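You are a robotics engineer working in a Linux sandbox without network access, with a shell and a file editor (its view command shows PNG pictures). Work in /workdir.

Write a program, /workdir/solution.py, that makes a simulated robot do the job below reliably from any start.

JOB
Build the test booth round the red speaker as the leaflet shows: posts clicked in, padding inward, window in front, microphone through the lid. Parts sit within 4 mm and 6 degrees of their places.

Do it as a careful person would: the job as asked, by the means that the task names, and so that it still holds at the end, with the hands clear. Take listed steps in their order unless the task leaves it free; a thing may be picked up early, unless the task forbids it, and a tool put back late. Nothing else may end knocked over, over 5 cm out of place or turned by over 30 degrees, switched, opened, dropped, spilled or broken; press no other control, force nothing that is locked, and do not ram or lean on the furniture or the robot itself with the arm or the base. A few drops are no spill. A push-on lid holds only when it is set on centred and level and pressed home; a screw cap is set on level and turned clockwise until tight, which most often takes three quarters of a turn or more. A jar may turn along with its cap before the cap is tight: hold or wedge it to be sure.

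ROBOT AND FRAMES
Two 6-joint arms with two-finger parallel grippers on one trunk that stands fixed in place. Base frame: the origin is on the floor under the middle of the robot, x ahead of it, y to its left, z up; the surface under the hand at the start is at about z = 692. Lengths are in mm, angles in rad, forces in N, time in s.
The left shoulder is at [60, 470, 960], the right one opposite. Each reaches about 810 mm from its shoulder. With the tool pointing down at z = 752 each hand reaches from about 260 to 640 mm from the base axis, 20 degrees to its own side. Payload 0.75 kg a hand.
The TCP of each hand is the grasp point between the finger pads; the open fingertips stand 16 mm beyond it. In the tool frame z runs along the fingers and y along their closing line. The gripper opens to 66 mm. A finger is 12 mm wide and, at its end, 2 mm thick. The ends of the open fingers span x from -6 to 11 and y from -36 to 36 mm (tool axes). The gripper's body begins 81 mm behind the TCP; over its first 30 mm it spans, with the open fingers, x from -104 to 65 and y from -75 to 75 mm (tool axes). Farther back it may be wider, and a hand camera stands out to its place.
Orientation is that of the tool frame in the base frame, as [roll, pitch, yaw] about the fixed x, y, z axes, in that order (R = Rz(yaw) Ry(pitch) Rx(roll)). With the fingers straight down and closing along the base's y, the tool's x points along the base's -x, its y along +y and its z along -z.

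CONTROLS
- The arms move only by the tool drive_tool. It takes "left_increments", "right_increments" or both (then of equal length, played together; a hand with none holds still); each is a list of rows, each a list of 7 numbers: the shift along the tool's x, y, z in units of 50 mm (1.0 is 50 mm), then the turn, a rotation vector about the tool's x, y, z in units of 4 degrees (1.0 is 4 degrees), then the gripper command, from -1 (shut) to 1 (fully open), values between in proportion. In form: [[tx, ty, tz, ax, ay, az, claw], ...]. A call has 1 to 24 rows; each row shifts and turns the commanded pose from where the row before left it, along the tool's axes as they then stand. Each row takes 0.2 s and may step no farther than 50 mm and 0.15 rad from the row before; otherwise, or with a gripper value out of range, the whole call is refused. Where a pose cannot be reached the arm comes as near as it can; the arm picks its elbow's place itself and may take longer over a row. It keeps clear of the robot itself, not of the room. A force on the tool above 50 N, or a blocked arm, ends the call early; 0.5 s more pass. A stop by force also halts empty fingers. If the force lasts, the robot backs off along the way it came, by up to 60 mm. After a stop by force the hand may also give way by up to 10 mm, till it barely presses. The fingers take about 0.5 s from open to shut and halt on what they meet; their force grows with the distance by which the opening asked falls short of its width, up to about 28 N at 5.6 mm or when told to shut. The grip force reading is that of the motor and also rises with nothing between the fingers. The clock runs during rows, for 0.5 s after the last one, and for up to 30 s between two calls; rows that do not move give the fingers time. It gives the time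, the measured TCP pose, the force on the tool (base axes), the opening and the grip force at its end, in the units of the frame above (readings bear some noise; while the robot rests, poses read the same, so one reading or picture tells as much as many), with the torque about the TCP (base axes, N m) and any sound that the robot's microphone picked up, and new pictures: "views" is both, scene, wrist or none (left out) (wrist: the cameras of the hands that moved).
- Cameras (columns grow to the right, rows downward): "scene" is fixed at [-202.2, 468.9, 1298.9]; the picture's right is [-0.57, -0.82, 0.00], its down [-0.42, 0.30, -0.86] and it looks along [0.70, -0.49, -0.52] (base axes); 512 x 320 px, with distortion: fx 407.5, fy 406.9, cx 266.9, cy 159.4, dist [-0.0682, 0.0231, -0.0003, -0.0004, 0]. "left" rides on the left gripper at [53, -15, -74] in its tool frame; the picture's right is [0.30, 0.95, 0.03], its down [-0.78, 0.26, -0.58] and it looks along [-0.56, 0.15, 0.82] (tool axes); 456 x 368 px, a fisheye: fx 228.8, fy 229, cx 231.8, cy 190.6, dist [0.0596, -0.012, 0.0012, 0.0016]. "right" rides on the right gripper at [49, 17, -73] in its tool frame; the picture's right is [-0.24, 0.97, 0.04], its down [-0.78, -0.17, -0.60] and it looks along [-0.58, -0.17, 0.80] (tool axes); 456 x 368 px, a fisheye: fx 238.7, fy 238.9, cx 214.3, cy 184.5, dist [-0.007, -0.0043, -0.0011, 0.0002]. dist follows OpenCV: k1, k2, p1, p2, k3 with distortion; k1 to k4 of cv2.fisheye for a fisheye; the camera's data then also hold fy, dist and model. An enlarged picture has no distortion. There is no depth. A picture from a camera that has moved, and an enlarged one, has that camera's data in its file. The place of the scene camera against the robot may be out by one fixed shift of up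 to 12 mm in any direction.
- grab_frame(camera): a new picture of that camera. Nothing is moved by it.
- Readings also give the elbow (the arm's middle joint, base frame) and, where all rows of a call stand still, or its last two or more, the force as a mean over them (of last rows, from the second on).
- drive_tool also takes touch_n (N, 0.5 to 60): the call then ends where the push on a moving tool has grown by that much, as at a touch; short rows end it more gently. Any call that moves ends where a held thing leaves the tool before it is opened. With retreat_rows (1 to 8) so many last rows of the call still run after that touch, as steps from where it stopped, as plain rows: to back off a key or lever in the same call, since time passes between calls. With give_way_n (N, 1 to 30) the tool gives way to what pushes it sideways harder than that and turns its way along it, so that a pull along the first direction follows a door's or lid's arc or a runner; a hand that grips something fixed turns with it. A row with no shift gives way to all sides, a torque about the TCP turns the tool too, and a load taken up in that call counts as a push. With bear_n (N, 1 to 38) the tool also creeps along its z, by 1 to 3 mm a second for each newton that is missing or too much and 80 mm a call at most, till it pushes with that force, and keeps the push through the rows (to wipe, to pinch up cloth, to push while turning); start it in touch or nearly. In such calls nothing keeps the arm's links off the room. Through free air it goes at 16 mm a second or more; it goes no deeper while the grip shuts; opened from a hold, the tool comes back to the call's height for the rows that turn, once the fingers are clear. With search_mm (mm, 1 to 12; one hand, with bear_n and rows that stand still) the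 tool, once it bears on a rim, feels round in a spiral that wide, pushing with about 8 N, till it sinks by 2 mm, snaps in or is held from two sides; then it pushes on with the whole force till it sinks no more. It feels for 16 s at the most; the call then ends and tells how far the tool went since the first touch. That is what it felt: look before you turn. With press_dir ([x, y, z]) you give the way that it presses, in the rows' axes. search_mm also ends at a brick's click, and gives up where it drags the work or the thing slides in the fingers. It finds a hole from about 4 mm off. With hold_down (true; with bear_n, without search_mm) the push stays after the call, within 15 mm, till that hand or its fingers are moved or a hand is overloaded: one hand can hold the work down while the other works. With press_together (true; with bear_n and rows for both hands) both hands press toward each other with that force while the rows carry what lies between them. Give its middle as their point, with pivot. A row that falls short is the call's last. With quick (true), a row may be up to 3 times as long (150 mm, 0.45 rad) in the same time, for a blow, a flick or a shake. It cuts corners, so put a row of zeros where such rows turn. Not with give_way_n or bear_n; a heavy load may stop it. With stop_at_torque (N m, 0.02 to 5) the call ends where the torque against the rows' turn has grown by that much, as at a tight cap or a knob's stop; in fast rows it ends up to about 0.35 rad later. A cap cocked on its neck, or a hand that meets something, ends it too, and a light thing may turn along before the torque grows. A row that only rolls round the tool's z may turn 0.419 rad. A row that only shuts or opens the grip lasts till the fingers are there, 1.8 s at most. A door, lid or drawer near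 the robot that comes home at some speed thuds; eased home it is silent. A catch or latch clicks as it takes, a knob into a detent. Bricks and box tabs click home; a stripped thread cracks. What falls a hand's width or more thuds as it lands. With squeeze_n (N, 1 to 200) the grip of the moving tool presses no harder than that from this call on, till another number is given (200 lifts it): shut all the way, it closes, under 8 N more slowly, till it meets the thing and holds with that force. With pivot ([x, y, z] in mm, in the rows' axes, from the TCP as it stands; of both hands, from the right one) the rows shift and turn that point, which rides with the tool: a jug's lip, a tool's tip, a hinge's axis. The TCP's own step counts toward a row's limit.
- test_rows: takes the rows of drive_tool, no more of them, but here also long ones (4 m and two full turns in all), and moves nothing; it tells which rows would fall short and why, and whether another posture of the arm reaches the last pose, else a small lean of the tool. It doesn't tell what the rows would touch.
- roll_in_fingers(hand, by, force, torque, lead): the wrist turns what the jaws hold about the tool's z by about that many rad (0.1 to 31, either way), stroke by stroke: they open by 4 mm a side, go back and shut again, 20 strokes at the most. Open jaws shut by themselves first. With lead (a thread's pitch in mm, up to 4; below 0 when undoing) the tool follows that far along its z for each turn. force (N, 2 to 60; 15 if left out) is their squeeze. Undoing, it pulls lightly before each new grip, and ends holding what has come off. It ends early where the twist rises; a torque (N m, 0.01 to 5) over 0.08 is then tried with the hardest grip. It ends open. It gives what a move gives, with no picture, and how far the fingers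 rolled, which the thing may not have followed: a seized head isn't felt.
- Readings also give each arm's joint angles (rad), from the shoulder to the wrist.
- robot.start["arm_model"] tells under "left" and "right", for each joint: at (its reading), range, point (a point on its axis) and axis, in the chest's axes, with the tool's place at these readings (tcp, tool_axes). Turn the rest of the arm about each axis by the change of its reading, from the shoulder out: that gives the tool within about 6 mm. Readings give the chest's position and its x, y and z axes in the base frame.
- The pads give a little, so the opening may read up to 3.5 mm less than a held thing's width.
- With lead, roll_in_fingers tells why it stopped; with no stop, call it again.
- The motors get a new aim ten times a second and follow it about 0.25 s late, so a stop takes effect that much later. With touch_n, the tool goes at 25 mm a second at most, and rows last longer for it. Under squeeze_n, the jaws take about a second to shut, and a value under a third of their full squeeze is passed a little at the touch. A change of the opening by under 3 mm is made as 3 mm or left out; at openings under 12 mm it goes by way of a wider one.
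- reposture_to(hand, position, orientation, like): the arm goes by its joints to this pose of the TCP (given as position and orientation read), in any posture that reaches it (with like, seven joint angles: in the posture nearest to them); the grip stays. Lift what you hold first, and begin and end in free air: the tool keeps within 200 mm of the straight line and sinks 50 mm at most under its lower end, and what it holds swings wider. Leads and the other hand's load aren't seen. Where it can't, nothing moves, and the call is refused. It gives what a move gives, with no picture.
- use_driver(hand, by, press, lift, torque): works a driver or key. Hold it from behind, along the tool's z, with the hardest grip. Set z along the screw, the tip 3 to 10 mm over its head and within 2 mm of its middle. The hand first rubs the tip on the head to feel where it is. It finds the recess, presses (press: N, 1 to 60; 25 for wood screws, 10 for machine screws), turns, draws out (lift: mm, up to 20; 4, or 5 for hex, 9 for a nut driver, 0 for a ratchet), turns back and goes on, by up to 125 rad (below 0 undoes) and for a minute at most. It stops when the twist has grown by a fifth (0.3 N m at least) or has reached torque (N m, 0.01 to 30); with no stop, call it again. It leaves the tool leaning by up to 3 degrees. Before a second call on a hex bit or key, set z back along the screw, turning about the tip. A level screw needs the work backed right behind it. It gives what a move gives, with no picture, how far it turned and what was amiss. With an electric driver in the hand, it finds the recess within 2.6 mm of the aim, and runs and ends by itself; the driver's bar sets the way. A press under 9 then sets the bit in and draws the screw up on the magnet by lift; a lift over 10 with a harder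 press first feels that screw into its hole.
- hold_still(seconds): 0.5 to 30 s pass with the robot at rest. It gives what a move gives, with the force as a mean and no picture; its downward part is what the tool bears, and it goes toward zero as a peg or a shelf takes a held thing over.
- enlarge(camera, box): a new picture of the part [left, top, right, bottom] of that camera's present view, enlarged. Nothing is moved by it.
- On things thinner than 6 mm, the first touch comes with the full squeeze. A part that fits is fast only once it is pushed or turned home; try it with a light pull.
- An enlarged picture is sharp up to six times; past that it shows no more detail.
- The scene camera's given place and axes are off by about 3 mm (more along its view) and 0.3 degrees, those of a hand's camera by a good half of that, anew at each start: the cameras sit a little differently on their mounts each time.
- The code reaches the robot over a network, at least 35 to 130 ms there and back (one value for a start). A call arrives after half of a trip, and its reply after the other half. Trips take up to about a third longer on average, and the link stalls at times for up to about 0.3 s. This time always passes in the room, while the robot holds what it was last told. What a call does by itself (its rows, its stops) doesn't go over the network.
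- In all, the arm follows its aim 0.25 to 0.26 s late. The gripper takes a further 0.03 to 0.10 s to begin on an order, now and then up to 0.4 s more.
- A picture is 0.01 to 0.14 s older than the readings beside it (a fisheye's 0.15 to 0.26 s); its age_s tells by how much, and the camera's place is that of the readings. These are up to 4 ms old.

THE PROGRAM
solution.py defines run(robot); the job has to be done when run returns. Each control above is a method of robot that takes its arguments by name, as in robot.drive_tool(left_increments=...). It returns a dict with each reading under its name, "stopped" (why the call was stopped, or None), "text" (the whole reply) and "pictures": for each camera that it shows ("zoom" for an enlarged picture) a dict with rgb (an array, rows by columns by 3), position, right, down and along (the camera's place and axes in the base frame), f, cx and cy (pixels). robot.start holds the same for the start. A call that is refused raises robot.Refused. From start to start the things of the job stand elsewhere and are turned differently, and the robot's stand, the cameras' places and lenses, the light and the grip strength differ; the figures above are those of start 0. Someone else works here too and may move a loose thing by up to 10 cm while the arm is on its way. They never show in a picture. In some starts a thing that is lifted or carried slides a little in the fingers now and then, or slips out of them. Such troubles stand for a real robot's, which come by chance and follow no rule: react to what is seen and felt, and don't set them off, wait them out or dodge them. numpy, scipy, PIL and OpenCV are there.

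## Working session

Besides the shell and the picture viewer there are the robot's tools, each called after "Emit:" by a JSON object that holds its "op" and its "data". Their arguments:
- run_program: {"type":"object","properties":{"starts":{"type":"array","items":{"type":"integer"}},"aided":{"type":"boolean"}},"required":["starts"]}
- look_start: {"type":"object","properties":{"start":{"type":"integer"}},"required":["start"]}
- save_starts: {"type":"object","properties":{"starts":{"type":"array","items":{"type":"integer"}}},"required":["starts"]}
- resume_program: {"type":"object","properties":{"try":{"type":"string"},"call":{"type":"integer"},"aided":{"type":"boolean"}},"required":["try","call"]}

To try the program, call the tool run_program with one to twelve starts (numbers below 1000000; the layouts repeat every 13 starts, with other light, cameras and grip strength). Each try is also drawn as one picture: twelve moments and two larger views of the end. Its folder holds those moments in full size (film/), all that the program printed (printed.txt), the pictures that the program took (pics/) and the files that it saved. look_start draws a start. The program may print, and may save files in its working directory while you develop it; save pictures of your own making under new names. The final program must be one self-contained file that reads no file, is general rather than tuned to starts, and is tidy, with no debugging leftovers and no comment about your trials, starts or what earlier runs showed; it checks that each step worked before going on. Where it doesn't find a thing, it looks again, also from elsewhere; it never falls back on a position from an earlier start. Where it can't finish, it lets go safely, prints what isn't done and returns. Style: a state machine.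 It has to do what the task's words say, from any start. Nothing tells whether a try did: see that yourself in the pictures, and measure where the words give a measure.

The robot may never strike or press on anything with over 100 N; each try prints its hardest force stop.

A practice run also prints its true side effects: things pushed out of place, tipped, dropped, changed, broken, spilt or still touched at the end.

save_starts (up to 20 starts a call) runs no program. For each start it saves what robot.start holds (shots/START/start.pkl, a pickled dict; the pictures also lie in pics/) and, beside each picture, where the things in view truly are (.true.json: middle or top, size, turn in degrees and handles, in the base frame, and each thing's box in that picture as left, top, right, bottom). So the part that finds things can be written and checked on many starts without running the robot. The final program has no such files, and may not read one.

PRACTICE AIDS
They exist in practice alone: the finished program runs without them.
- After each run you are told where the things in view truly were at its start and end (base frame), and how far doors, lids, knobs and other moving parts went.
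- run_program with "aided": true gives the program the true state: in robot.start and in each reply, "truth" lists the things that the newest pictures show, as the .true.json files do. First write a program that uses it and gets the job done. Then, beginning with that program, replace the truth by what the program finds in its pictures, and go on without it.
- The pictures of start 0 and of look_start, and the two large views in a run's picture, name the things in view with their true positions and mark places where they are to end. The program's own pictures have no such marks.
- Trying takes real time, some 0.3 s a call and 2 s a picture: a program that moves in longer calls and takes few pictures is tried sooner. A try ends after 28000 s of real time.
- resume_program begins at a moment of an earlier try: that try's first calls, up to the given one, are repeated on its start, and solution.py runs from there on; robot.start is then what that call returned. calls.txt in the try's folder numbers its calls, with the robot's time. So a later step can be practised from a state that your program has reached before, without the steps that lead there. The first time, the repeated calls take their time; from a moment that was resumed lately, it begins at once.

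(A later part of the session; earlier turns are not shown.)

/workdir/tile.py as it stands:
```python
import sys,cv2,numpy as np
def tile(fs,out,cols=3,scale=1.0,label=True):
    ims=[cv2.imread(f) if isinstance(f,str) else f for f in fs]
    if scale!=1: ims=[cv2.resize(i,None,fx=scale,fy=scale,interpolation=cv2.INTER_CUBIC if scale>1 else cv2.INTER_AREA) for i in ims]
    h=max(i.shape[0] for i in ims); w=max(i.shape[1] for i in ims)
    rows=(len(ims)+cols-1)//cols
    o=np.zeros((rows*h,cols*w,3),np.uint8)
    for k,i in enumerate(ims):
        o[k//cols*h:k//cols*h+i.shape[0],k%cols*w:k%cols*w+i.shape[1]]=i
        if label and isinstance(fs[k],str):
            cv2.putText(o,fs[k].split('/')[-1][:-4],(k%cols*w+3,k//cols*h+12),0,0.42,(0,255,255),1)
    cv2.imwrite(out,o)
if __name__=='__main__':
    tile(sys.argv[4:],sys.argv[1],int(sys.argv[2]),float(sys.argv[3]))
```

Emit:
{"op": "run_program", "data": {"starts": [0], "aided": true}}

```text
start 0: the program ran to its end; ended at 63 s after 85 calls; force stops 0; side effects: none; picture: runs/003_start0/film.png
truly, at the start (base frame, mm): booth base middle [424.0, -31.0, 704.0], turned -170.0 degrees; sample block middle [378.0, -322.0, 706.0], turned 102.0 degrees; red speaker middle [362.0, -248.0, 722.0], turned 171.0 degrees; clear window middle [304.0, 230.0, 743.0], turned 102.0 degrees; padded wall middle [355.0, 241.0, 743.0], turned -78.0 degrees; padded wall middle [412.0, 253.0, 743.0], turned -78.0 degrees; padded wall middle [470.0, 266.0, 743.0], turned -78.0 degrees; booth lid middle [495.0, -302.0, 716.0], turned -159.0 degrees; measuring microphone middle [383.0, -389.0, 745.0], turned 94.0 degrees; corner post middle [327.0, 121.0, 759.0], turned 109.0 degrees; corner post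 middle [385.0, 133.0, 759.0], turned 102.0 degrees; corner post middle [443.0, 146.0, 759.0], turned -169.0 degrees; corner post middle [500.0, 158.0, 759.0], turned 102.0 degrees; wall rack middle [400.0, 205.0, 705.0], turned -78.0 degrees; lid board middle [462.0, -308.0, 709.0], turned -78.0 degrees
truly, at the end (base frame, mm): booth base middle [424.0, -31.0, 704.0], turned -170.0 degrees; sample block middle [378.0, -322.0, 706.0], turned 102.0 degrees; red speaker middle [362.0, -248.0, 722.0], turned 171.0 degrees; clear window middle [304.0, 230.0, 743.0], turned 102.0 degrees; padded wall middle [355.0, 241.0, 743.0], turned -78.0 degrees; padded wall middle [412.0, 253.0, 743.0], turned -78.0 degrees; padded wall middle [470.0, 266.0, 743.0], turned -78.0 degrees; booth lid middle [495.0, -302.0, 716.0], turned -159.0 degrees; measuring microphone middle [383.0, -389.0, 745.0], turned 94.0 degrees; corner post middle [327.0, 121.0, 759.0], turned 109.0 degrees; corner post middle [385.0, 133.0, 759.0], turned 102.0 degrees; corner post middle [443.0, 146.0, 759.0], turned -169.0 degrees; corner post middle [500.0, 158.0, 759.0], turned 102.0 degrees; lid board middle [462.0, -308.0, 709.0], turned -78.0 degrees; wall rack middle [400.0, 205.0, 705.0], turned -78.0 degrees; test booth leaflet middle [691.0, -40.0, 813.0], turned -79.0 degrees
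nd 0.0 rad; no clear posture reaches the last pose from here)', 'truth': [{'name': 'booth base', 'centre': [424.0, -31.0, 704.0], 'size': [169.0, 169.0, 23.0], 'yaw': -170.0, 'tilt': 0, 'foot_top_z': [692.0, 715.0]}, {'name': 'sample block', 'centre': [378.0, -322.0, 706.0], 'size': [80.0, 50.0, 14.0], 'yaw': 102.0, 'tilt': 0, 'foot_top_z': [699.0, 713.0]}, {'name': 'red speaker', 'centre': [362.0, -248.0, 722.0], 'size': [45.0, 45.0, 45.0], 'yaw': 171.0, 'tilt': 0, 'foot_top_z': [699.0, 745.0]}, {'name': 'clear window', 'centre': [304.0, 230.0, 743.0], 'size': [107.0, 4.0, 94.0], 'yaw': 102.0, 'tilt': 0, 'foot_top_z': [696.0, 790.0]}, {'name': 'padded wall', 'centre': [355.0, 241.0, 743.0], 'size': [107.0, 15.0, 94.0], 'yaw': -78.0, 'tilt': 2, 'foot_top_z': [695.0, 790.0]}, {'name': 'padded wall', 'centre': [412.0, 253.0, 743.0], 'size': [107.0, 15.0, 94.0], 'yaw': -78.0, 'tilt': 2, 'foot_top_z': [695.0, 790.0]}, {'name': 'padded wall', 'centre': [470.0, 266.0, 743.0], 'size': [107.0, 15.0, 94.0], 'yaw': -78.0, 'tilt': 2, 'foot_top_z': [695.0, 790.0]}, {'name': 'booth lid', 'centre': [495.0, -302.0, 716.0], 'size': [143.0, 143.0, 33.0], 'yaw': -159.0, 'tilt': 0, 'foot_top_z': [699.0, 733.0]}, {'name': 'measuring microphone', 'centre': [383.0, -389.0, 745.0], 'size': [20.0, 20.0, 91.0], 'yaw': 94.0, 'tilt': 0, 'foot_top_z': [699.0, 790.0]}, {'name': 'corner post', 'centre': [327.0, 121.0, 759.0], 'size': [18.0, 18.0, 108.0], 'yaw': 109.0, 'tilt': 0, 'foot_top_z': [705.0, 813.0]}, {'name': 'corner post', 'centre': [385.0, 133.0, 759.0], 'size': [18.0, 18.0, 108.0], 'yaw': 102.0, 'tilt': 0, 'foot_top_z': [705.0, 813.0]}, {'name': 'corner post', 'centre': [443.0, 146.0, 759.0], 'size': [18.0, 18.0, 108.0], 'yaw': -169.0, 'tilt': 0, 'foot_top_z': [705.0, 813.0]}, {'name': 'corner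 post', 'centre': [500.0, 158.0, 759.0], 'size': [18.0, 18.0, 108.0], 'yaw': 102.0, 'tilt': 0, 'foot_top_z': [705.0, 813.0]}, {'name': 'lid board', 'centre': [462.0, -308.0, 709.0], 'size': [214.0, 250.0, 33.0], 'yaw': -78.0, 'tilt': 0, 'foot_top_z': [692.0, 726.0]}, {'name': 'wall rack', 'centre': [400.0, 205.0, 705.0], 'size': [214.0, 250.0, 24.0], 'yaw': -78.0, 'tilt': 0, 'foot_top_z': [692.0, 717.0]}, {'name': 'test booth leaflet', 'centre': [691.0, -40.0, 813.0], 'size': [401.0, 184.0, 242.0], 'yaw': -79.0, 'tilt': 0, 'foot_top_z': [692.0, 934.0]}], 'pictures': {}}
cpu 0.2062222957611084
[0 0 0 0 0 0] 62.8 [384.5, -80.8, 835.7] [-178.42   -1.6  -180.02] [2.4, 2.7, -2.9] None 0.36
```

```bash
cd /workdir; cut -c1-420 runs/003_start0/printed.txt; head -5 runs/003_start0/calls.txt
```

```text
[0 0 0 0 0 0] 0.8 [286.5, -27.1, 992.3] [-178.82   -0.46 -179.74] [1.5, 3.1, 2.3] None 0.31
time: 0.8
left_position: [397.4, 320.8, 986.1]
left_orientation: [3.133, -0.021, 3.141]
left_force: [-1.9, 0.7, -0.9]
left_mean force: [-1.41, 0.44, -0.2]
left_torque: [0.04, -0.11, 0.01]
left_width: 65.9
left_grasp_force: 0.1
left_joint angles: [0.415, 0.075, 0.0, 1.728, 0.002, 1.361, 0.414]
left_elbow: [134.8, 437.1, 1255.0]
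right_position: [286.5, -27.1, 992.3]
right_orientation: [-3.121, -0.008, -3.137]
right_force: [1.5, 3.1, 2.3]
right_mean force: [1.56, 2.73, 1.01]
right_torque: [-0.04, 0.05, 0.04]
right_width: 65.9
right_grasp_force: 0.0
right_joint angles: [1.1, 0.527, 0.0, 1.035, -0.002, 1.602, 1.093]
right_elbow: [152.0, -289.9, 1189.1]
right joints allow a turn about the tool's z of: [1.92, -4.014]
chest position: [-0.2, 0.0, 960.0]
chest axes: [[1.0, 0.0, 0.0], [0.0, 1.0, 0.0], [0.0, 0.0, 1.0]] dict_keys(['stopped', 'text', 'time', 'left_position', 'left_orientation', 'left_force', 'left_mean force', 'left_torque', 'left_width', 'left_grasp_force', 'left_joint angles', 'left_elbow', 'right_position', 'right_orientation', 'right_force', 'right_mean force', 'right_torque', 'right_width', 'right_grasp_force', 'right_joint angles', 'right_elbow', "
[0 0 0 0 0 0] 1.5 [286.5, -27.1, 992.3] [-178.82   -0.46 -179.74] [2.2, 3.4, 1.2] None 0.27
[-100    0    0    0    0    0] 2.5 [385.4, -29.9, 991.2] [-178.82   -0.63  179.79] [-8.8, -13.0, -2.9] None 0.36
[0 0 0 0 0 0] 3.2 [385.5, -29.3, 991.5] [-178.88   -0.63  179.91] [-9.8, -12.9, -4.4] None 0.26
[  0 -50   0   0   0   0] 4.1 [385.8, -74.1, 984.0] [-178.3    -1.09 -179.91] [8.5, 11.2, 1.2] None 0.32
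[  0   0 150   0   0   0] 5.3 [383.8, -76.5, 847.4] [-179.39   -0.23 -179.91] [-0.3, 0.7, 1.5] None 0.43
[0 0 0 0 0 0] 6.8 [384.1, -76.2, 846.6] [-179.51   -0.23 -179.91] [0.6, 0.3, 3.4] None 0.68
[1. 0. 0. 0. 0. 0.] 7.6 [383.2, -77.0, 844.9] [-179.28   -0.34 -179.91] [2.1, 2.7, 2.1] None 0.27
[1. 0. 0. 0. 0. 0.] 8.3 [383.0, -77.3, 844.9] [-179.28   -0.4  -179.91] [-0.9, -0.5, 0.9] None 0.28
[1. 0. 0. 0. 0. 0.] 9.1 [383.0, -77.3, 844.9] [-179.28   -0.4  -179.91] [-0.8, -1.1, 1.1] None 0.26
[1. 0. 0. 0. 0. 0.] 9.9 [383.0, -77.3, 844.9] [-179.28   -0.4  -179.91] [1.0, 0.4, 0.3] None 0.27
[1. 0. 0. 0. 0. 0.] 10.6 [382.4, -78.5, 844.0] [-179.11   -0.46 -179.91] [3.4, 3.0, 1.0] None 0.27
[1. 0. 0. 0. 0. 0.] 11.4 [382.4, -78.5, 843.9] [-179.11   -0.46 -179.91] [2.7, 3.2, 1.5] None 0.42
[1. 0. 0. 0. 0. 0.] 12.1 [382.4, -78.5, 843.9] [-179.11   -0.46 -179.91] [3.2, 3.0, 2.0] None 0.26
[1. 0. 0. 0. 0. 0.] 12.9 [380.2, -79.1, 841.4] [-178.88   -0.69 -179.79] [3.8, 5.0, 0.9] None 0.27
[-1.  0.  0.  0.  0.  0.] 13.7 [380.2, -79.1, 841.4] [-178.88   -0.69 -179.79] [4.5, 4.5, 0.2] None 0.26
[-1.  0.  0.  0.  0.  0.] 14.4 [380.1, -79.3, 841.4] [-178.82   -0.69 -179.79] [0.7, -0.6, -0.8] None 0.26
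[-1.  0.  0.  0.  0.  0.] 15.2 [379.8, -79.6, 841.4] [-178.82   -0.8  -179.79] [-3.3, -4.2, -1.1] None 0.26
[-1.  0.  0.  0.  0.  0.] 15.9 [379.9, -79.6, 841.7] [-178.71   -0.8  -179.79] [-4.6, -5.3, -0.8] None 0.26
[-1.  0.  0.  0.  0.  0.] 16.7 [380.0, -79.8, 842.0] [-178.71   -0.8  -179.79] [-2.3, -2.2, -0.3] None 0.39
[-1.  0.  0.  0.  0.  0.] 17.4 [381.0, -78.3, 844.2] [-178.88   -0.57 -179.68] [-5.4, -7.0, 0.6] None 0.27
[-1.  0.  0.  0.  0.  0.] 18.2 [381.1, -78.3, 844.2] [-178.88   -0.57 -179.68] [-6.1, -6.7, 0.6] None 0.25
[-1.  0.  0.  0.  0.  0.] 19.0 [381.9, -77.5, 844.6] [-178.99   -0.57 -179.45] [-6.1, -7.1, 0.7] None 0.27
[0. 1. 0. 0. 0. 0.] 19.7 [382.1, -77.4, 844.9] [-178.99   -0.57 -179.45] [-7.0, -7.7, 0.2] None 0.26
[0. 1. 0. 0. 0. 0.] 20.5 [382.2, -77.0, 845.0] [-178.99   -0.57 -179.45] [-7.4, -9.0, 0.7] None 0.26
[0. 1. 0. 0. 0. 0.] 21.2 [382.8, -76.4, 845.4] [-178.99   -0.57 -179.45] [-6.7, -8.1, 0.3] None 0.27
[0. 1. 0. 0. 0. 0.] 22.0 [383.4, -75.7, 845.4] [-178.99   -0.57 -179.45] [-6.4, -7.2, 0.6] None 0.39
[0. 1. 0. 0. 0. 0.] 22.8 [383.8, -75.4, 845.7] [-178.99   -0.57 -179.56] [-6.8, -8.4, 1.0] None 0.28
[0. 1. 0. 0. 0. 0.] 23.5 [384.4, -74.7, 846.0] [-178.99   -0.57 -179.56] [-6.4, -9.0, 0.1] None 0.28
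[0. 1. 0. 0. 0. 0.] 24.3 [384.7, -74.0, 844.9] [-178.99   -0.63 -179.68] [-5.4, -9.1, 0.3] None 0.28
[0. 1. 0. 0. 0. 0.] 25.0 [385.1, -73.5, 844.9] [-178.88   -0.57 -179.74] [-6.4, -8.7, 0.6] None 0.28
[ 0. -1.  0.  0.  0.  0.] 25.8 [385.1, -73.5, 844.9] [-178.88   -0.57 -179.74] [-5.2, -6.8, 1.5] None 0.27
[ 0. -1.  0.  0.  0.  0.] 26.6 [385.3, -73.4, 844.9] [-178.99   -0.63 -179.68] [-1.2, -1.8, 1.7] None 0.27
[ 0. -1.  0.  0.  0.  0.] 27.3 [385.5, -73.1, 844.9] [-179.11   -0.52 -179.68] [1.6, 2.2, 1.5] None 0.41
[ 0. -1.  0.  0.  0.  0.] 28.1 [385.3, -73.3, 844.4] [-179.11   -0.52 -179.68] [3.9, 3.8, 1.2] None 0.26
[ 0. -1.  0.  0.  0.  0.] 28.8 [384.3, -74.5, 841.9] [-178.88   -0.63 -179.68] [3.7, 5.0, 0.8] None 0.27
[ 0. -1.  0.  0.  0.  0.] 29.6 [383.9, -75.2, 841.3] [-178.82   -0.74 -179.68] [4.2, 4.9, 0.2] None 0.26
[ 0. -1.  0.  0.  0.  0.] 30.3 [383.2, -76.0, 839.6] [-178.71   -0.8  -179.68] [4.7, 6.6, -1.0] None 0.26
[ 0. -1.  0.  0.  0.  0.] 31.1 [383.2, -76.0, 839.6] [-178.71   -0.92 -179.68] [5.1, 6.2, -0.7] None 0.27
[0. 0. 1. 0. 0. 0.] 31.9 [383.1, -76.2, 839.1] [-178.71   -0.92 -179.62] [4.2, 7.0, -1.0] None 0.26
[0. 0. 1. 0. 0. 0.] 32.6 [383.1, -76.2, 838.8] [-178.71   -0.8  -179.62] [1.8, 3.4, -0.3] None 0.4
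[0. 0. 1. 0. 0. 0.] 33.4 [383.5, -75.7, 838.8] [-178.82   -0.69 -179.56] [2.4, 3.6, 0.8] None 0.27
[0. 0. 1. 0. 0. 0.] 34.1 [383.8, -75.5, 838.9] [-178.99   -0.63 -179.62] [2.7, 5.7, -0.1] None 0.27
[0. 0. 1. 0. 0. 0.] 34.9 [383.4, -75.8, 837.5] [-178.93   -0.63 -179.62] [3.1, 4.7, 1.1] None 0.28
[0. 0. 1. 0. 0. 0.] 35.6 [382.9, -76.3, 836.8] [-178.93   -0.69 -179.62] [3.4, 5.1, 0.9] None 0.27
[0. 0. 1. 0. 0. 0.] 36.4 [383.2, -76.0, 836.4] [-178.99   -0.57 -179.56] [2.5, 4.1, 0.7] None 0.27
[0. 0. 1. 0. 0. 0.] 37.2 [383.2, -76.0, 836.4] [-178.99   -0.57 -179.56] [2.6, 3.9, 1.2] None 0.27
[ 0.  0. -1.  0.  0.  0.] 37.9 [383.2, -76.0, 836.4] [-178.99   -0.57 -179.56] [3.7, 4.6, 1.4] None 0.42
[ 0.  0. -1.  0.  0.  0.] 38.7 [382.7, -76.2, 836.0] [-178.88   -0.57 -179.62] [3.2, 5.3, -0.2] None 0.28
[ 0.  0. -1.  0.  0.  0.] 39.4 [382.7, -76.2, 836.0] [-178.88   -0.57 -179.62] [3.1, 3.7, -0.7] None 0.28
[ 0.  0. -1.  0.  0.  0.] 40.2 [382.3, -77.3, 836.0] [-178.71   -0.8  -179.62] [1.4, 2.3, -0.8] None 0.27
[ 0.  0. -1.  0.  0.  0.] 40.9 [382.3, -77.3, 836.0] [-178.71   -0.8  -179.62] [4.9, 6.2, -1.3] None 0.28
[ 0.  0. -1.  0.  0.  0.] 41.7 [382.1, -77.6, 836.0] [-178.59   -0.92 -179.62] [3.8, 6.5, -1.9] None 0.28
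[ 0.  0. -1.  0.  0.  0.] 42.5 [381.5, -78.0, 836.0] [-178.48   -1.03 -179.62] [2.9, 3.7, -2.2] None 0.27
[ 0.  0. -1.  0.  0.  0.] 43.2 [380.6, -78.8, 836.0] [-178.19   -1.2  -179.62] [1.0, 2.1, -2.5] None 0.41
[0. 0. 0. 1. 0. 0.] 44.0 [381.3, -79.8, 839.5] [-177.56   -1.32 -179.51] [-2.9, -4.6, -1.0] None 0.28
[0. 0. 0. 1. 0. 0.] 44.8 [383.4, -79.2, 843.8] [-177.45   -1.09 -179.62] [-4.5, -5.8, 0.4] None 0.32
[0. 0. 0. 1. 0. 0.] 45.6 [385.7, -81.1, 844.9] [-176.13   -0.8  -180.02] [-6.4, -9.0, 0.7] None 0.29
[0. 0. 0. 1. 0. 0.] 46.4 [385.2, -80.5, 846.3] [-175.27   -0.97 -179.68] [-6.8, -10.1, 1.3] None 0.29
[ 0.  0.  0. -1.  0.  0.] 47.1 [386.4, -78.3, 845.3] [-176.01   -0.52 -179.68] [2.7, 1.8, 0.7] None 0.28
[ 0.  0.  0. -1.  0.  0.] 47.9 [384.8, -77.2, 841.3] [-176.59   -0.69 -179.79] [3.9, 6.3, -0.5] None 0.29
[ 0.  0.  0. -1.  0.  0.] 48.6 [382.0, -76.9, 835.4] [-177.16   -1.09 -179.79] [7.1, 9.3, -2.7] None 0.42
[ 0.  0.  0. -1.  0.  0.] 49.4 [382.0, -76.3, 834.7] [-178.19   -1.32 -179.62] [7.0, 9.2, -2.5] None 0.28
[0. 0. 0. 0. 1. 0.] 50.1 [380.6, -77.2, 834.9] [-178.42   -2.12 -179.51] [1.7, 3.8, -2.3] None 0.28
[0. 0. 0. 0. 1. 0.] 50.9 [380.5, -77.5, 838.9] [-178.59   -3.21 -179.39] [-4.9, -3.3, -1.0] None 0.28
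[0. 0. 0. 0. 1. 0.] 51.7 [381.1, -76.9, 842.8] [-178.82   -3.72 -179.68] [-6.4, -6.8, -0.2] None 0.28
[0. 0. 0. 0. 1. 0.] 52.4 [382.1, -77.0, 845.2] [-179.22   -4.76 -179.51] [-7.2, -7.6, 0.6] None 0.27
[ 0.  0.  0.  0. -1.  0.] 53.2 [385.8, -76.9, 844.1] [-179.39   -3.78 -179.28] [3.8, 4.1, 0.4] None 0.27
[ 0.  0.  0.  0. -1.  0.] 54.0 [386.9, -79.5, 840.8] [-178.76   -3.21  180.02] [5.4, 4.8, -0.6] None 0.4
[ 0.  0.  0.  0. -1.  0.] 54.7 [386.8, -80.3, 835.8] [-178.71   -2.41 -179.62] [6.6, 9.8, -2.0] None 0.27
[ 0.  0.  0.  0. -1.  0.] 55.5 [385.7, -80.5, 834.4] [-178.36   -1.72 -179.68] [8.1, 8.1, -2.6] None 0.28
[0. 0. 0. 0. 0. 1.] 56.2 [386.0, -81.1, 833.9] [-178.42   -1.32  179.22] [8.9, 9.1, -3.1] None 0.28
[0. 0. 0. 0. 0. 1.] 57.1 [385.4, -81.9, 833.7] [-178.19   -1.38  178.3 ] [6.3, 7.3, -3.2] None 0.32
[0. 0. 0. 0. 0. 1.] 57.8 [385.7, -80.9, 834.1] [-178.36   -1.2   177.5 ] [7.9, 8.9, -2.1] None 0.29
[0. 0. 0. 0. 0. 1.] 58.6 [384.6, -82.7, 834.2] [-177.9    -1.38  176.01] [-0.9, -0.3, -3.4] None 0.27
[ 0.  0.  0.  0.  0. -1.] 59.4 [384.9, -81.8, 835.9] [-178.02   -1.38  176.59] [-1.1, -3.1, -2.9] None 0.4
[ 0.  0.  0.  0.  0. -1.] 60.1 [384.9, -81.4, 835.9] [-178.19   -1.49  177.62] [2.1, 3.9, -1.7] None 0.27
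[ 0.  0.  0.  0.  0. -1.] 60.9 [385.0, -80.4, 835.6] [-178.42   -1.38  178.82] [2.4, 3.4, -1.3] None 0.29
[ 0.  0.  0.  0.  0. -1.] 61.6 [384.5, -80.8, 835.7] [-178.42   -1.6  -180.02] [2.4, 2.8, -2.3] None 0.27
0.5323038101196289 taken
0.3647646903991699 1.39 times; it has an f, cx and cy of its own {'position': array([338.6, -63. , 910.3]), 'right': array([ 0.2351,  0.9692, -0.0732]), 'down': array([ 0.7984, -0.1496,  0.5831]), 'along': array([ 0.5543, -0.1955, -0.8091]), 'f': 332.4, 'cx': 228.6, 'cy': 412.6, 'age_s': 0.221, 'rgb': (456, 456, 3)}
0.7304096221923828 0.45 times; it has an f, cx and cy of its own {'position': array([338.6, -63. , 910.3]), 'right': array([ 0.235 ,  0.9692, -0.0733]), 'down': array([ 0.7984, -0.1496,  0.5831]), 'along': array([ 0.5543, -0.1955, -0.8091]), 'f': 106.3, 'cx': 227.8, 'cy': 227.8, 'age_s': 0.227, 'rgb': (456, 456, 3)}
1.0688819885253906 2.69 times; it has an f, cx and cy of its own {'position': array([338.6, -63. , 910.3]), 'right': array([ 0.235 ,  0.9692, -0.0733]), 'down': array([ 0.7984, -0.1495,  0.5831]), 'along': array([ 0.5543, -0.1955, -0.8091]), 'f': 641.9, 'cx': -267.9, 'cy': 833.3, 'age_s': 0.221, 'rgb': (456, 456, 3)}
{'stopped': None, 'text': 'right hand would fall short: row 1, 2 (row 1: joint 2 at its end (1 is at the shoulder); short by 76.0 mm and 0.0 rad; no clear posture reaches the last pose from here)', 'right hand would fall short': 'row 1, 2 (row 1: joint 2 at its end (1 is at the shoulder); short by 76.0 mm and 0.0 rad; no clear posture reaches the last pose from here)', 'truth': [{'name': 'booth base', 'centre': [424.
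cpu 0.2062222957611084
[0 0 0 0 0 0] 62.8 [384.5, -80.8, 835.7] [-178.42   -1.6  -180.02] [2.4, 2.7, -2.9] None 0.36
1 0.8 s drive_tool
2 1.5 s drive_tool
3 2.5 s drive_tool
4 3.2 s drive_tool
5 4.1 s drive_tool
```

```bash
cd /workdir; df -h . | tail -1; mkdir -p src exp; cat > src/a_geom.py <<'E'
import math

import cv2
import numpy as np
from scipy import ndimage
from scipy.spatial.transform import Rotation

X, Y, Z = np.eye(3)
DEG = math.pi / 180


# ---------------------------------------------------------------- geometry

def rot(vector):
    return cv2.Rodrigues(np.asarray(vector, float))[0]


def rotvec(matrix):
    return Rotation.from_matrix(matrix).as_rotvec()


def pose(position=(0, 0, 0), axes=None):
    out = np.eye(4)
    out[:3, 3] = position
    if axes is not None:
        out[:3, :3] = axes
    return out


def upright(position, yaw):
    return pose(position, rot(Z * yaw))


def inv(frame):
    return pose(-frame[:3, :3].T @ frame[:3, 3], frame[:3, :3].T)


def apply(frame, points):
    return np.asarray(points, float) @ frame[:3, :3].T + frame[:3, 3]


def shifted(frame, by):
    return pose(frame[:3, 3] + by, frame[:3, :3])


def unit(vector):
    vector = np.asarray(vector, float)
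    return vector / np.maximum(np.linalg.norm(vector, axis=-1, keepdims=True), 1e-12)


def norm(vector):
    return float(np.linalg.norm(vector))


def wrap(angle, period=2 * math.pi):
    return (angle + period / 2) % period - period / 2


def yaw_of(frame):
    return math.atan2(frame[1, 0] - frame[0, 1], frame[0, 0] + frame[1, 1])


def tilt_of(frame):
    return math.acos(np.clip(frame[2, 2], -1, 1))


def between(a, b, share):
    turn = rotvec(a[:3, :3].T @ b[:3, :3])
    return pose(a[:3, 3] + share * (b[:3, 3] - a[:3, 3]), a[:3, :3] @ rot(turn * share))


def tool_axes(heading, lean=0.0):
    """Fingers down, leaning by `lean` toward `heading`, closing level and across it."""
    return rot(Z * heading) @ rot(-Y * lean) @ np.diag([-1.0, 1.0, -1.0])

E
cat > exp/lib0.py <<'E'
import pickle, time
class Log:
    def __init__(s,robot):
        s.r=robot; s.start=robot.start; s.Refused=robot.Refused; s.log=[('start',{},s.pack(robot.start))]
    def pack(s,r):
        r=dict(r); r['pictures']={c:dict(p,rgb=cv2.imencode('.png',p['rgb'])[1]) for c,p in r.get('pictures',{}).items()}
        return r
    def __getattr__(s,n):
        f=getattr(s.r,n)
        def g(**k):
            r=f(**k); s.log.append((n,k,s.pack(r))); return r
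        return g
    def note(s,name,v): s.log.append(('note',name,v))
    def save(s): pickle.dump(s.log,open('log.pkl','wb'))
class Arm0:
    def __init__(s,robot,side):
        s.robot=robot; s.side=side; s.take(robot.start); s.cmd=s.T.copy(); s.claw=1
    def take(s,r):
        s.r=r
        s.T=pose(r[s.side+'_position'],Rotation.from_euler('xyz',r[s.side+'_orientation']).as_matrix())
    def send(s,poses,**k):
        for i in range(0,len(poses),24):
            rows=[]
            for P in poses[i:i+24]:
                D=inv(s.cmd)@P; s.cmd=P
                rows.append([*map(float,D[:3,3]/50),*map(float,rotvec(D[:3,:3])/(4*DEG)),s.claw])
            r=s.robot.drive_tool(**{s.side+'_increments':rows},**k); s.take(r)
            s.robot.note('cmd',(s.side,s.cmd))
            if r['stopped']: print('STOP',r['stopped']); break
        return r
    def go(s,T,step=30,**k):
        D=inv(s.cmd)@T
        n=max(1,int(np.ceil(max(norm(D[:3,3])/step,norm(rotvec(D[:3,:3]))/0.12))))
        return s.send([between(s.cmd,T,(i+1)/n) for i in range(n)],**k)
    def grip(s,w,**k):
        s.claw=float(w/33-1); return s.send([s.cmd]*3,**k)
    def zoom(s,P,half,name=None):
        c=s.robot.start['pictures'][s.side]
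        T0=pose(s.robot.start[s.side+'_position'],Rotation.from_euler('xyz',s.robot.start[s.side+'_orientation']).as_matrix())
        C=s.T@inv(T0)@pose(c['position'],np.array([c['right'],c['down'],c['along']]).T)
        p=apply(inv(C),P); r=np.hypot(p[0],p[1]); th=np.arctan2(r,p[2]); k=c['dist']
        d=th*(1+k[0]*th**2+k[1]*th**4+k[2]*th**6+k[3]*th**8)
        u=c['cx']+c['f']*d*p[0]/r; v=c['cy']+c['fy']*d*p[1]/r
        u=np.clip(u,half,456-half); v=np.clip(v,half,368-half)
        r=s.robot.enlarge(camera=s.side,box=[float(u-half),float(v-half),float(u+half),float(v+half)])
        if name: cv2.imwrite(name+'.png',r['pictures']['zoom']['rgb'][:,:,::-1]); s.robot.note('name',name)
        return r
def things(r,name): return [t for t in r['truth'] if t['name']==name]
def run(robot):
    L=Log(robot)
    try: main(L)
    finally: L.save()
E
cat > exp/e2.py <<'E'
def main(robot):
    R=Arm0(robot,'right'); L=Arm0(robot,'left')
    st=robot.start
    b=np.array(things(st,'booth base')[0]['centre'])+[0,0,11]
    i=0
    for d,hd,ln in [((-50,-20,200),20,0),((-50,-20,120),20,0),((-20,-50,120),70,0),((-50,30,120),-35,0),((-110,-80,120),40,25),((-140,-110,90),40,45),((-10,-10,150),40,-20)]:
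        R.go(pose(b+d,tool_axes(hd*DEG,ln*DEG))); R.send([R.cmd]*2)
        robot.grab_frame(camera='right'); R.zoom(b,110,'rb%d'%i); i+=1
    hole=apply(upright(b,10*DEG),[-58,-58,0])
    R.go(pose(hole+[0,0,40],tool_axes(10*DEG,0)));R.send([R.cmd]*2); R.zoom(hole,45,'hole'); R.zoom(hole,110,'hole2')
    R.go(shifted(R.cmd,[0,0,150]))
    for n,h in (('booth lid',80),('measuring microphone',110),('sample block',130),('red speaker',110)):
        p=np.array(things(st,n)[0]['centre'])
        R.go(pose(p+[-20,0,h],tool_axes(0,0))); R.send([R.cmd]*2); R.zoom(p,60,n.split()[1]); 
    R.go(pose([250,-350,950],tool_axes(0,0)))
    posts=sorted(things(st,'corner post'),key=lambda t:t['centre'][0]); walls=sorted(things(st,'padded wall'),key=lambda t:t['centre'][0])
    p=np.array(posts[0]['centre'])+[0,0,54]
    L.go(pose(p+[0,0,40],tool_axes(10*DEG,0))); L.send([L.cmd]*2); L.zoom(p,40,'posttop'); L.zoom(p,110,'posttop2')
    L.go(pose(p+[-40,30,40],tool_axes(-35*DEG,15*DEG))); L.send([L.cmd]*2); L.zoom(p-[0,0,40],90,'postside')
    w=np.array(walls[0]['centre'])+[0,0,47]
    L.go(pose(w+[0,0,70],tool_axes(10*DEG,0))); L.send([L.cmd]*2); L.zoom(w,120,'wall1')
    L.go(pose(w+[0,0,70],tool_axes(-78*DEG,0))); L.send([L.cmd]*2); L.zoom(w,120,'wall2')
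    L.go(pose(w+[-90,0,90],tool_axes(0*DEG,10*DEG))); L.send([L.cmd]*2); L.zoom(w-[0,0,30],90,'wall3')
    L.go(pose(w+[-50,0,200],tool_axes(-10*DEG,0*DEG))); L.send([L.cmd]*2); L.zoom(w+[40,-40,-50],120,'rack')
    for d,hd,ln in [((-50,70,200),-40,0),((-110,80,160),-40,25),((-60,40,160),-10,10)]:
        L.go(pose(b+d,tool_axes(hd*DEG,ln*DEG))); L.send([L.cmd]*2)
        robot.grab_frame(camera='left'); L.zoom(b,110,'lb%d'%i); i+=1
E
cat src/a_geom.py exp/lib0.py exp/e2.py > solution.py
```

```text
/dev/vda        252G  1.4G   80G   2% /
```

Emit:
{"op": "run_program", "data": {"starts": [0], "aided": true}}

```text
start 0: the program ran to its end; ended at 65 s after 77 calls; force stops 0; side effects: none; picture: runs/004_start0/film.png
truly, at the start (base frame, mm): booth base middle [424.0, -31.0, 704.0], turned -170.0 degrees; sample block middle [378.0, -322.0, 706.0], turned 102.0 degrees; red speaker middle [362.0, -248.0, 722.0], turned 171.0 degrees; clear window middle [304.0, 230.0, 743.0], turned 102.0 degrees; padded wall middle [355.0, 241.0, 743.0], turned -78.0 degrees; padded wall middle [412.0, 253.0, 743.0], turned -78.0 degrees; padded wall middle [470.0, 266.0, 743.0], turned -78.0 degrees; booth lid middle [495.0, -302.0, 716.0], turned -159.0 degrees; measuring microphone middle [383.0, -389.0, 745.0], turned 94.0 degrees; corner post middle [327.0, 121.0, 759.0], turned 109.0 degrees; corner post middle [385.0, 133.0, 759.0], turned 102.0 degrees; corner post middle [443.0, 146.0, 759.0], turned -169.0 degrees; corner post middle [500.0, 158.0, 759.0], turned 102.0 degrees; wall rack middle [400.0, 205.0, 705.0], turned -78.0 degrees; lid board middle [462.0, -308.0, 709.0], turned -78.0 degrees
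truly, at the end (base frame, mm): booth base middle [424.0, -31.0, 704.0], turned -170.0 degrees; sample block middle [378.0, -322.0, 706.0], turned 102.0 degrees; red speaker middle [362.0, -248.0, 722.0], turned 171.0 degrees; clear window middle [304.0, 230.0, 743.0], turned 102.0 degrees; padded wall middle [355.0, 241.0, 743.0], turned -78.0 degrees; padded wall middle [412.0, 253.0, 743.0], turned -78.0 degrees; padded wall middle [470.0, 266.0, 743.0], turned -78.0 degrees; booth lid middle [495.0, -302.0, 716.0], turned -159.0 degrees; measuring microphone middle [383.0, -389.0, 745.0], turned 94.0 degrees; corner post middle [327.0, 121.0, 759.0], turned 109.0 degrees; corner post middle [385.0, 133.0, 759.0], turned 102.0 degrees; corner post middle [443.0, 146.0, 759.0], turned -169.0 degrees; corner post middle [500.0, 158.0, 759.0], turned 102.0 degrees; wall rack middle [400.0, 205.0, 705.0], turned -78.0 degrees; test booth leaflet middle [691.0, -40.0, 813.0], turned -79.0 degrees; lid board middle [462.0, -308.0, 709.0], turned -78.0 degrees
```

```bash
cd /workdir/runs/004_start0; python3 ../../tile.py ../../v/a.png 4 1 rb0.png rb1.png rb4.png rb5.png hole.png hole2.png lid.png microphone.png block.png speaker.png lb7.png lb8.png;  python3 ../../tile.py ../../v/b.png 4 1 posttop.png posttop2.png postside.png wall1.png wall2.png wall3.png rack.png pics/*right.png; python3 -c "
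import cv2
a=cv2.imread('../../v/b.png'); cv2.imwrite('../../v/b.png',a[:912])"
```

```text
(no output)
```

View /workdir/v/a.png

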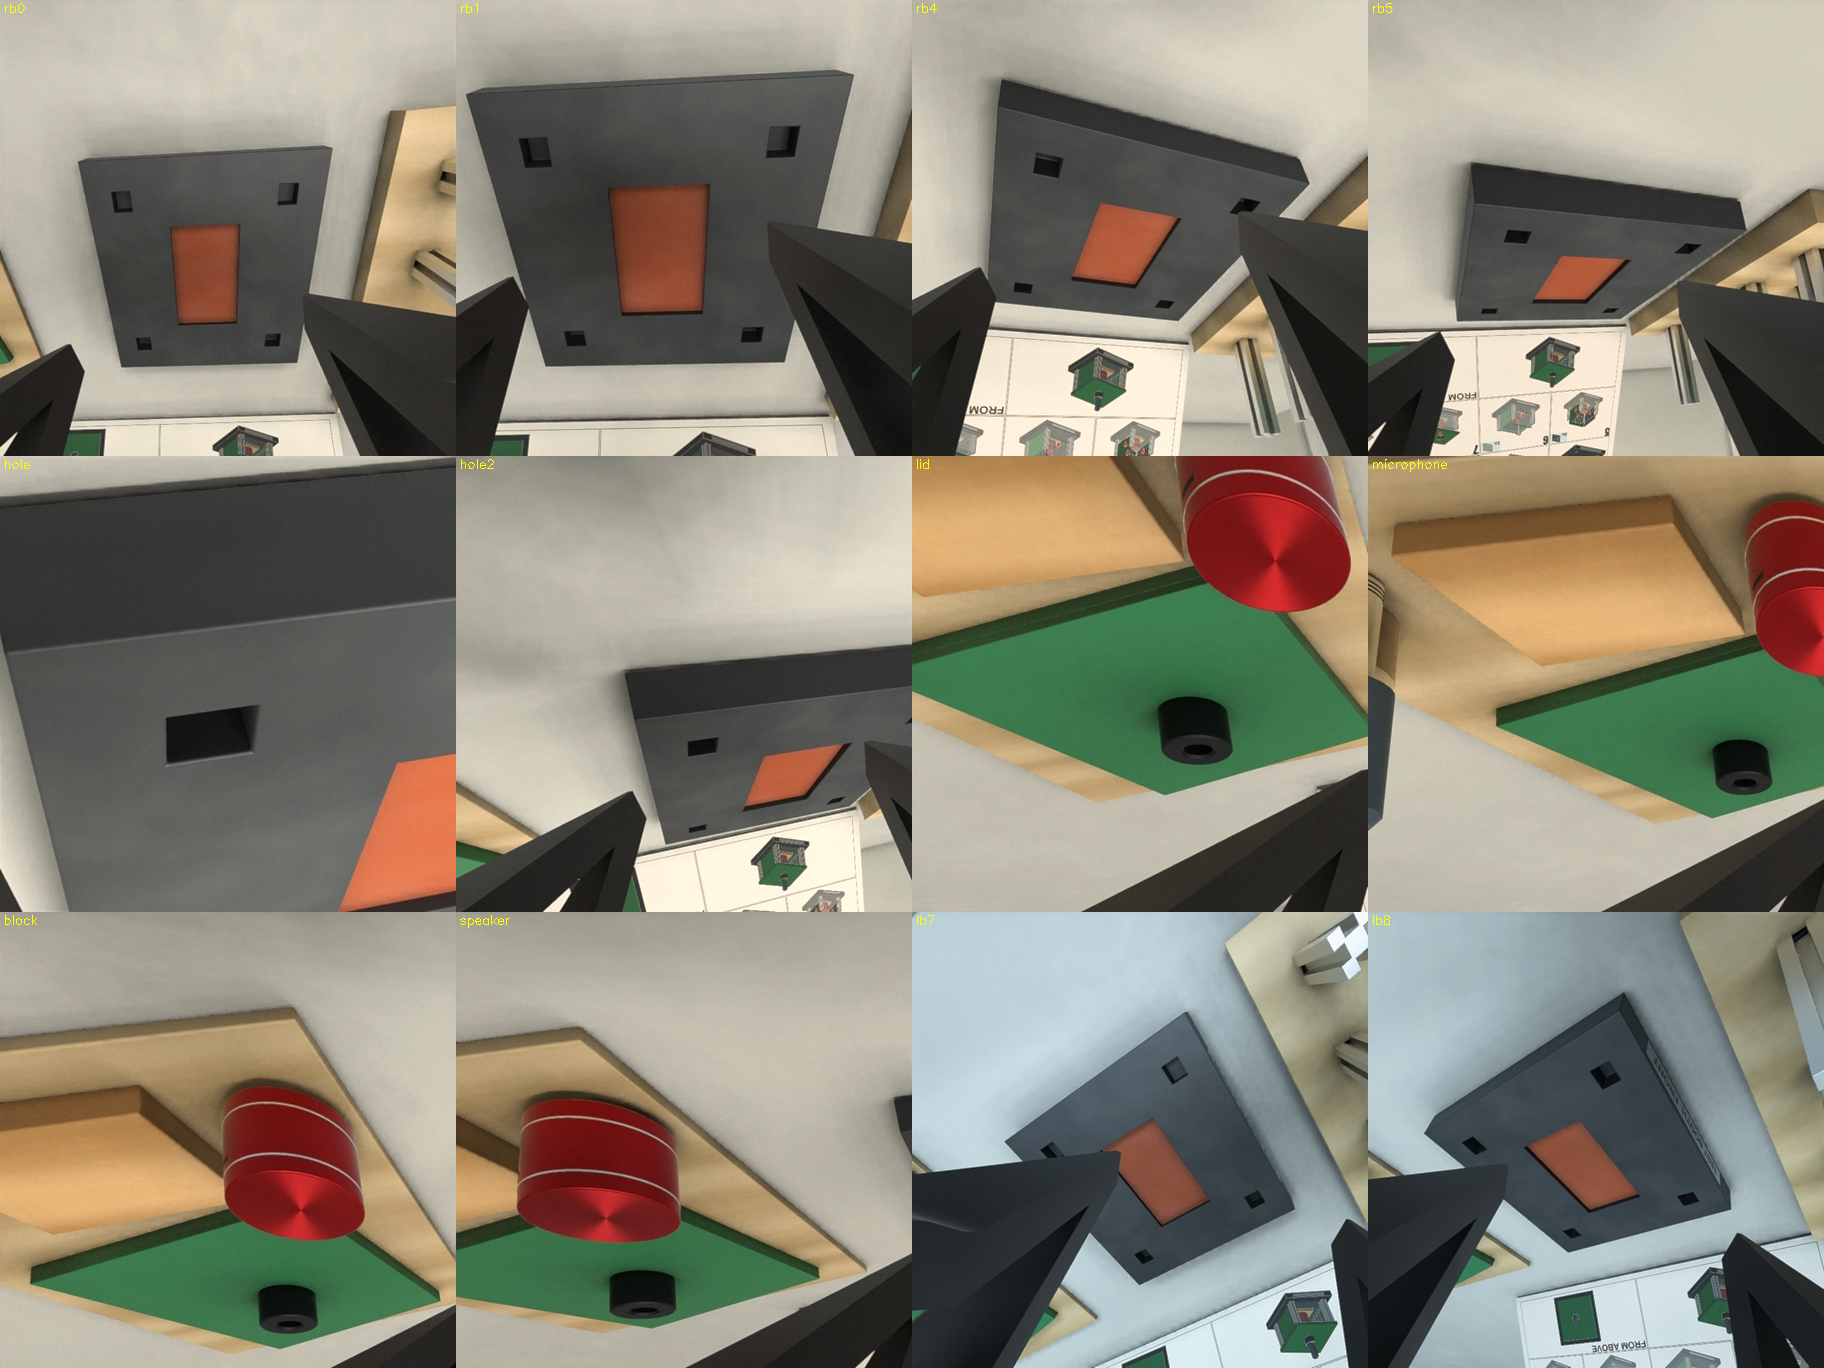

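View /workdir/v/b.png

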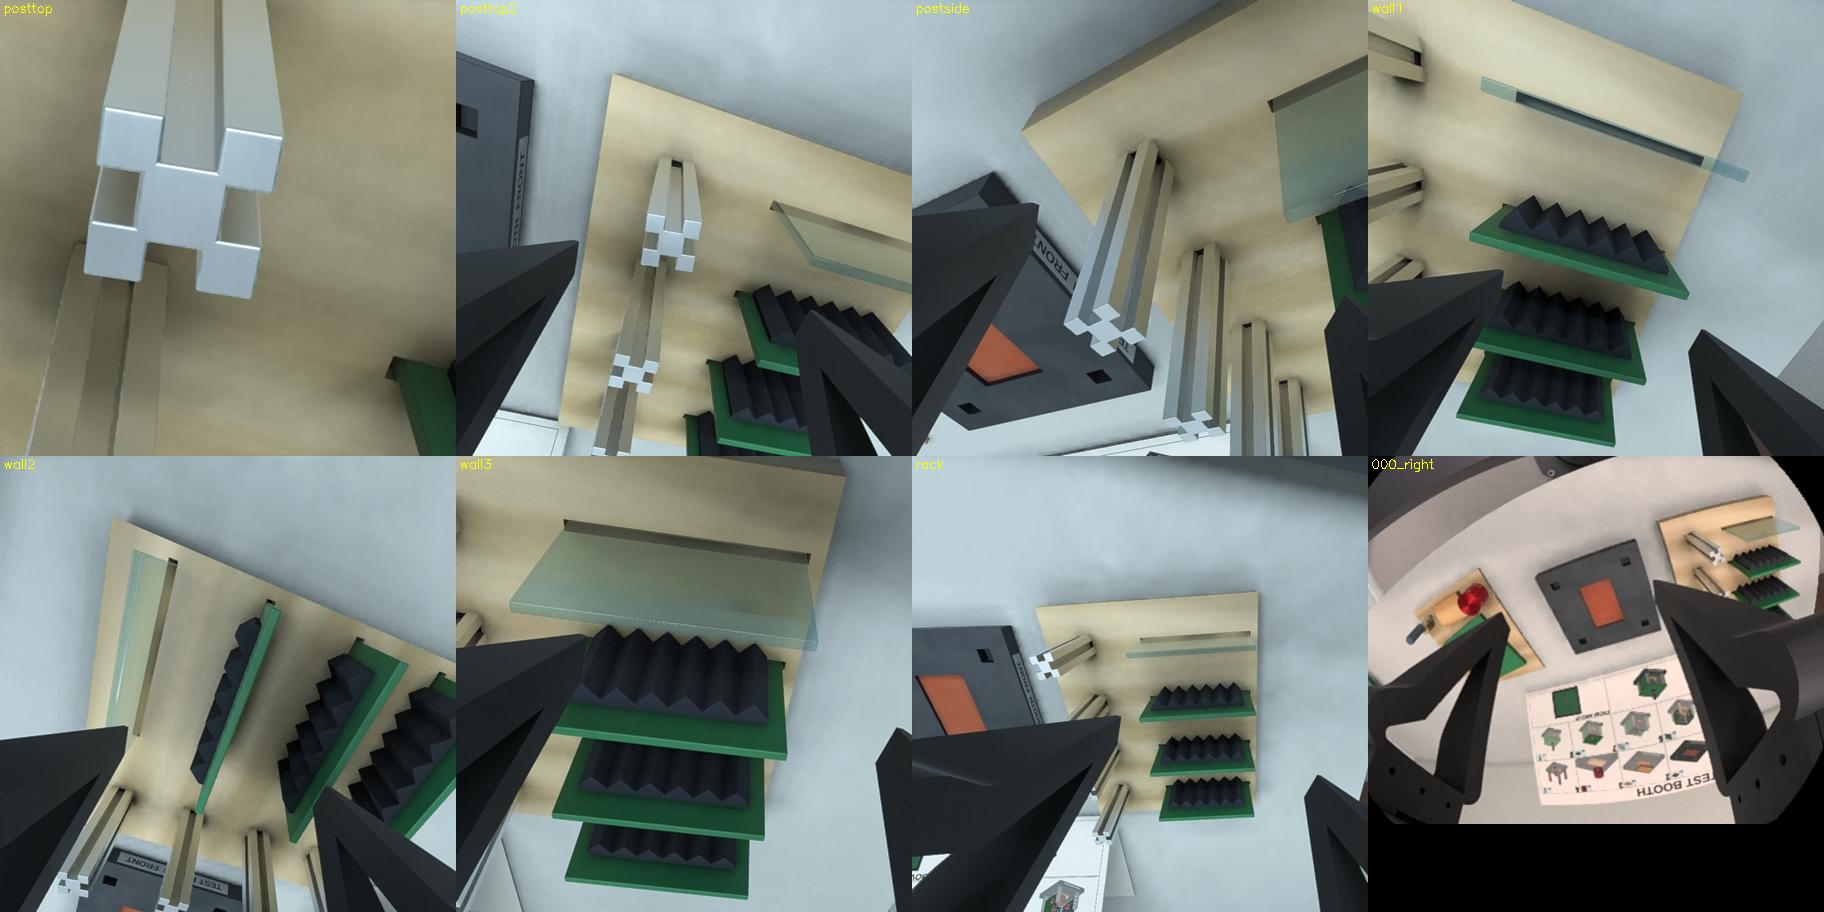

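```bash
cd /workdir; cat > exp/pnp0.py <<'E'
import pickle,sys
exec(open('/workdir/src/a_geom.py').read())
from scipy.optimize import least_squares
np.set_printoptions(precision=2,suppress=True,linewidth=160)
log=pickle.load(open('runs/004_start0/log.pkl','rb'))
views={}
for i,(n,k,r) in enumerate(log):
    if n=='note' and k=='name': views[r]=log[i-1][2]
# manual top corners, order: (-x,-y),(-x,+y),(+x,+y),(+x,-y) in a frame turned 10 deg
man={'rb0':[(79,161),(331,152),(298,363),(121,366)],'rb1':[(11,95),(397,75),(329,362),(89,366)],'rb4':[(86,107),(397,183),(270,320),(76,301)],'rb5':[(102,204),(378,229),(255,320),(89,321)],
'lb7':[(93,229),(274,100),(382,298),(228,372)],'lb8':[(56,220),(252,90),(362,296),(199,340)]}
B=upright([424,-31,715],10*DEG); a=84.6
P=apply(B,[(-a,-a,0),(-a,a,0),(a,a,0),(a,-a,0)])
for n,uv in man.items():
    r=views[n]; p=r['pictures']['zoom']; side='right' if n[0]=='r' else 'left'
    C=pose(p['position'],np.array([p['right'],p['down'],p['along']]).T)
    T=pose(r[side+'_position'],Rotation.from_euler('xyz',r[side+'_orientation']).as_matrix())
    def f(x):
        Tt=pose(T[:3,3]+x[:3],rot(x[3:]*DEG)@T[:3,:3])
        q=apply(inv(Tt@inv(T)@C),P)
        return (q[:,:2]/q[:,2:]*p['f']+[p['cx'],p['cy']]-uv).ravel()
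    s=least_squares(f,np.zeros(6))
    print(n,s.x,'tool',T[:3,:3].T@s.x[:3],T[:3,:3].T@s.x[3:],np.abs(s.fun).max().round(1),r[side+'_joint angles'],(inv(T)@C)[:3,3])
E
python3 exp/pnp0.py
```

```text
Traceback (most recent call last):
  File "/workdir/exp/pnp0.py", line 17, in <module>
    T=pose(r[side+'_position'],Rotation.from_euler('xyz',r[side+'_orientation']).as_matrix())
           ~^^^^^^^^^^^^^^^^^^
KeyError: 'right_position'
```

```bash
cd /workdir; python3 - <<'E'
s=open('exp/pnp0.py').read()
s=s.replace("""    if n=='note' and k=='name': views[r]=log[i-1][2]""","""    if n=='drive_tool': last=r
    if n=='note' and k=='name': views[r]=dict(last,**log[i-1][2])""")
open('exp/pnp0.py','w').write(s)
E
python3 exp/pnp0.py
```

```text
rb0 [-2.16  5.54  0.76 -0.19 -0.55  1.57] tool [ 0.14  5.95 -0.71] [ 0.34 -0.44 -1.58] 2.1 [0.934, 0.63, 0.0, 1.093, 0.0, 1.405, 0.585] [ 48.07  15.82 -73.85]
rb1 [-1.37  4.53 -0.76  0.2  -0.48  1.19] tool [-0.24  4.72  0.8 ] [-0.04 -0.51 -1.19] 0.8 [0.934, 0.717, 0.0, 1.218, 0.0, 1.19, 0.585] [ 47.9   15.6  -73.95]
rb4 [-3.75  6.42  1.27 -0.47 -0.77  0.51] tool [-1.67  7.33 -0.62] [ 0.57 -0.29 -0.82] 1.8 [1.019, 0.312, 0.0, 2.046, -0.344, 0.394, 0.611] [ 48.09  15.59 -73.44]
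rb5 [-5.93  7.75 -2.12 -1.6  -0.18 -0.17] tool [1.24 9.74 1.8 ] [ 1.06  0.88 -0.84] 0.8 [1.112, 0.314, 0.0, 2.428, -2.433, 0.456, 2.784] [ 48.32  15.71 -74.26]
lb7 [-0.51  7.11  3.99  0.65  1.58  1.63] tool [ 4.93  5.24 -3.89] [ 0.51  1.66 -1.6 ] 1.2 [0.939, 0.679, 0.0, 1.028, -0.014, 1.445, 0.253] [ 54.25 -15.8  -73.79]
lb8 [9.2  5.01 7.2  1.92 3.16 1.97] tool [-6.33  9.9  -4.85] [-0.25  3.7  -1.96] 1.5 [1.089, 0.379, 0.0, 1.78, -0.302, 0.62, 0.6] [ 53.98 -15.72 -73.81]
```

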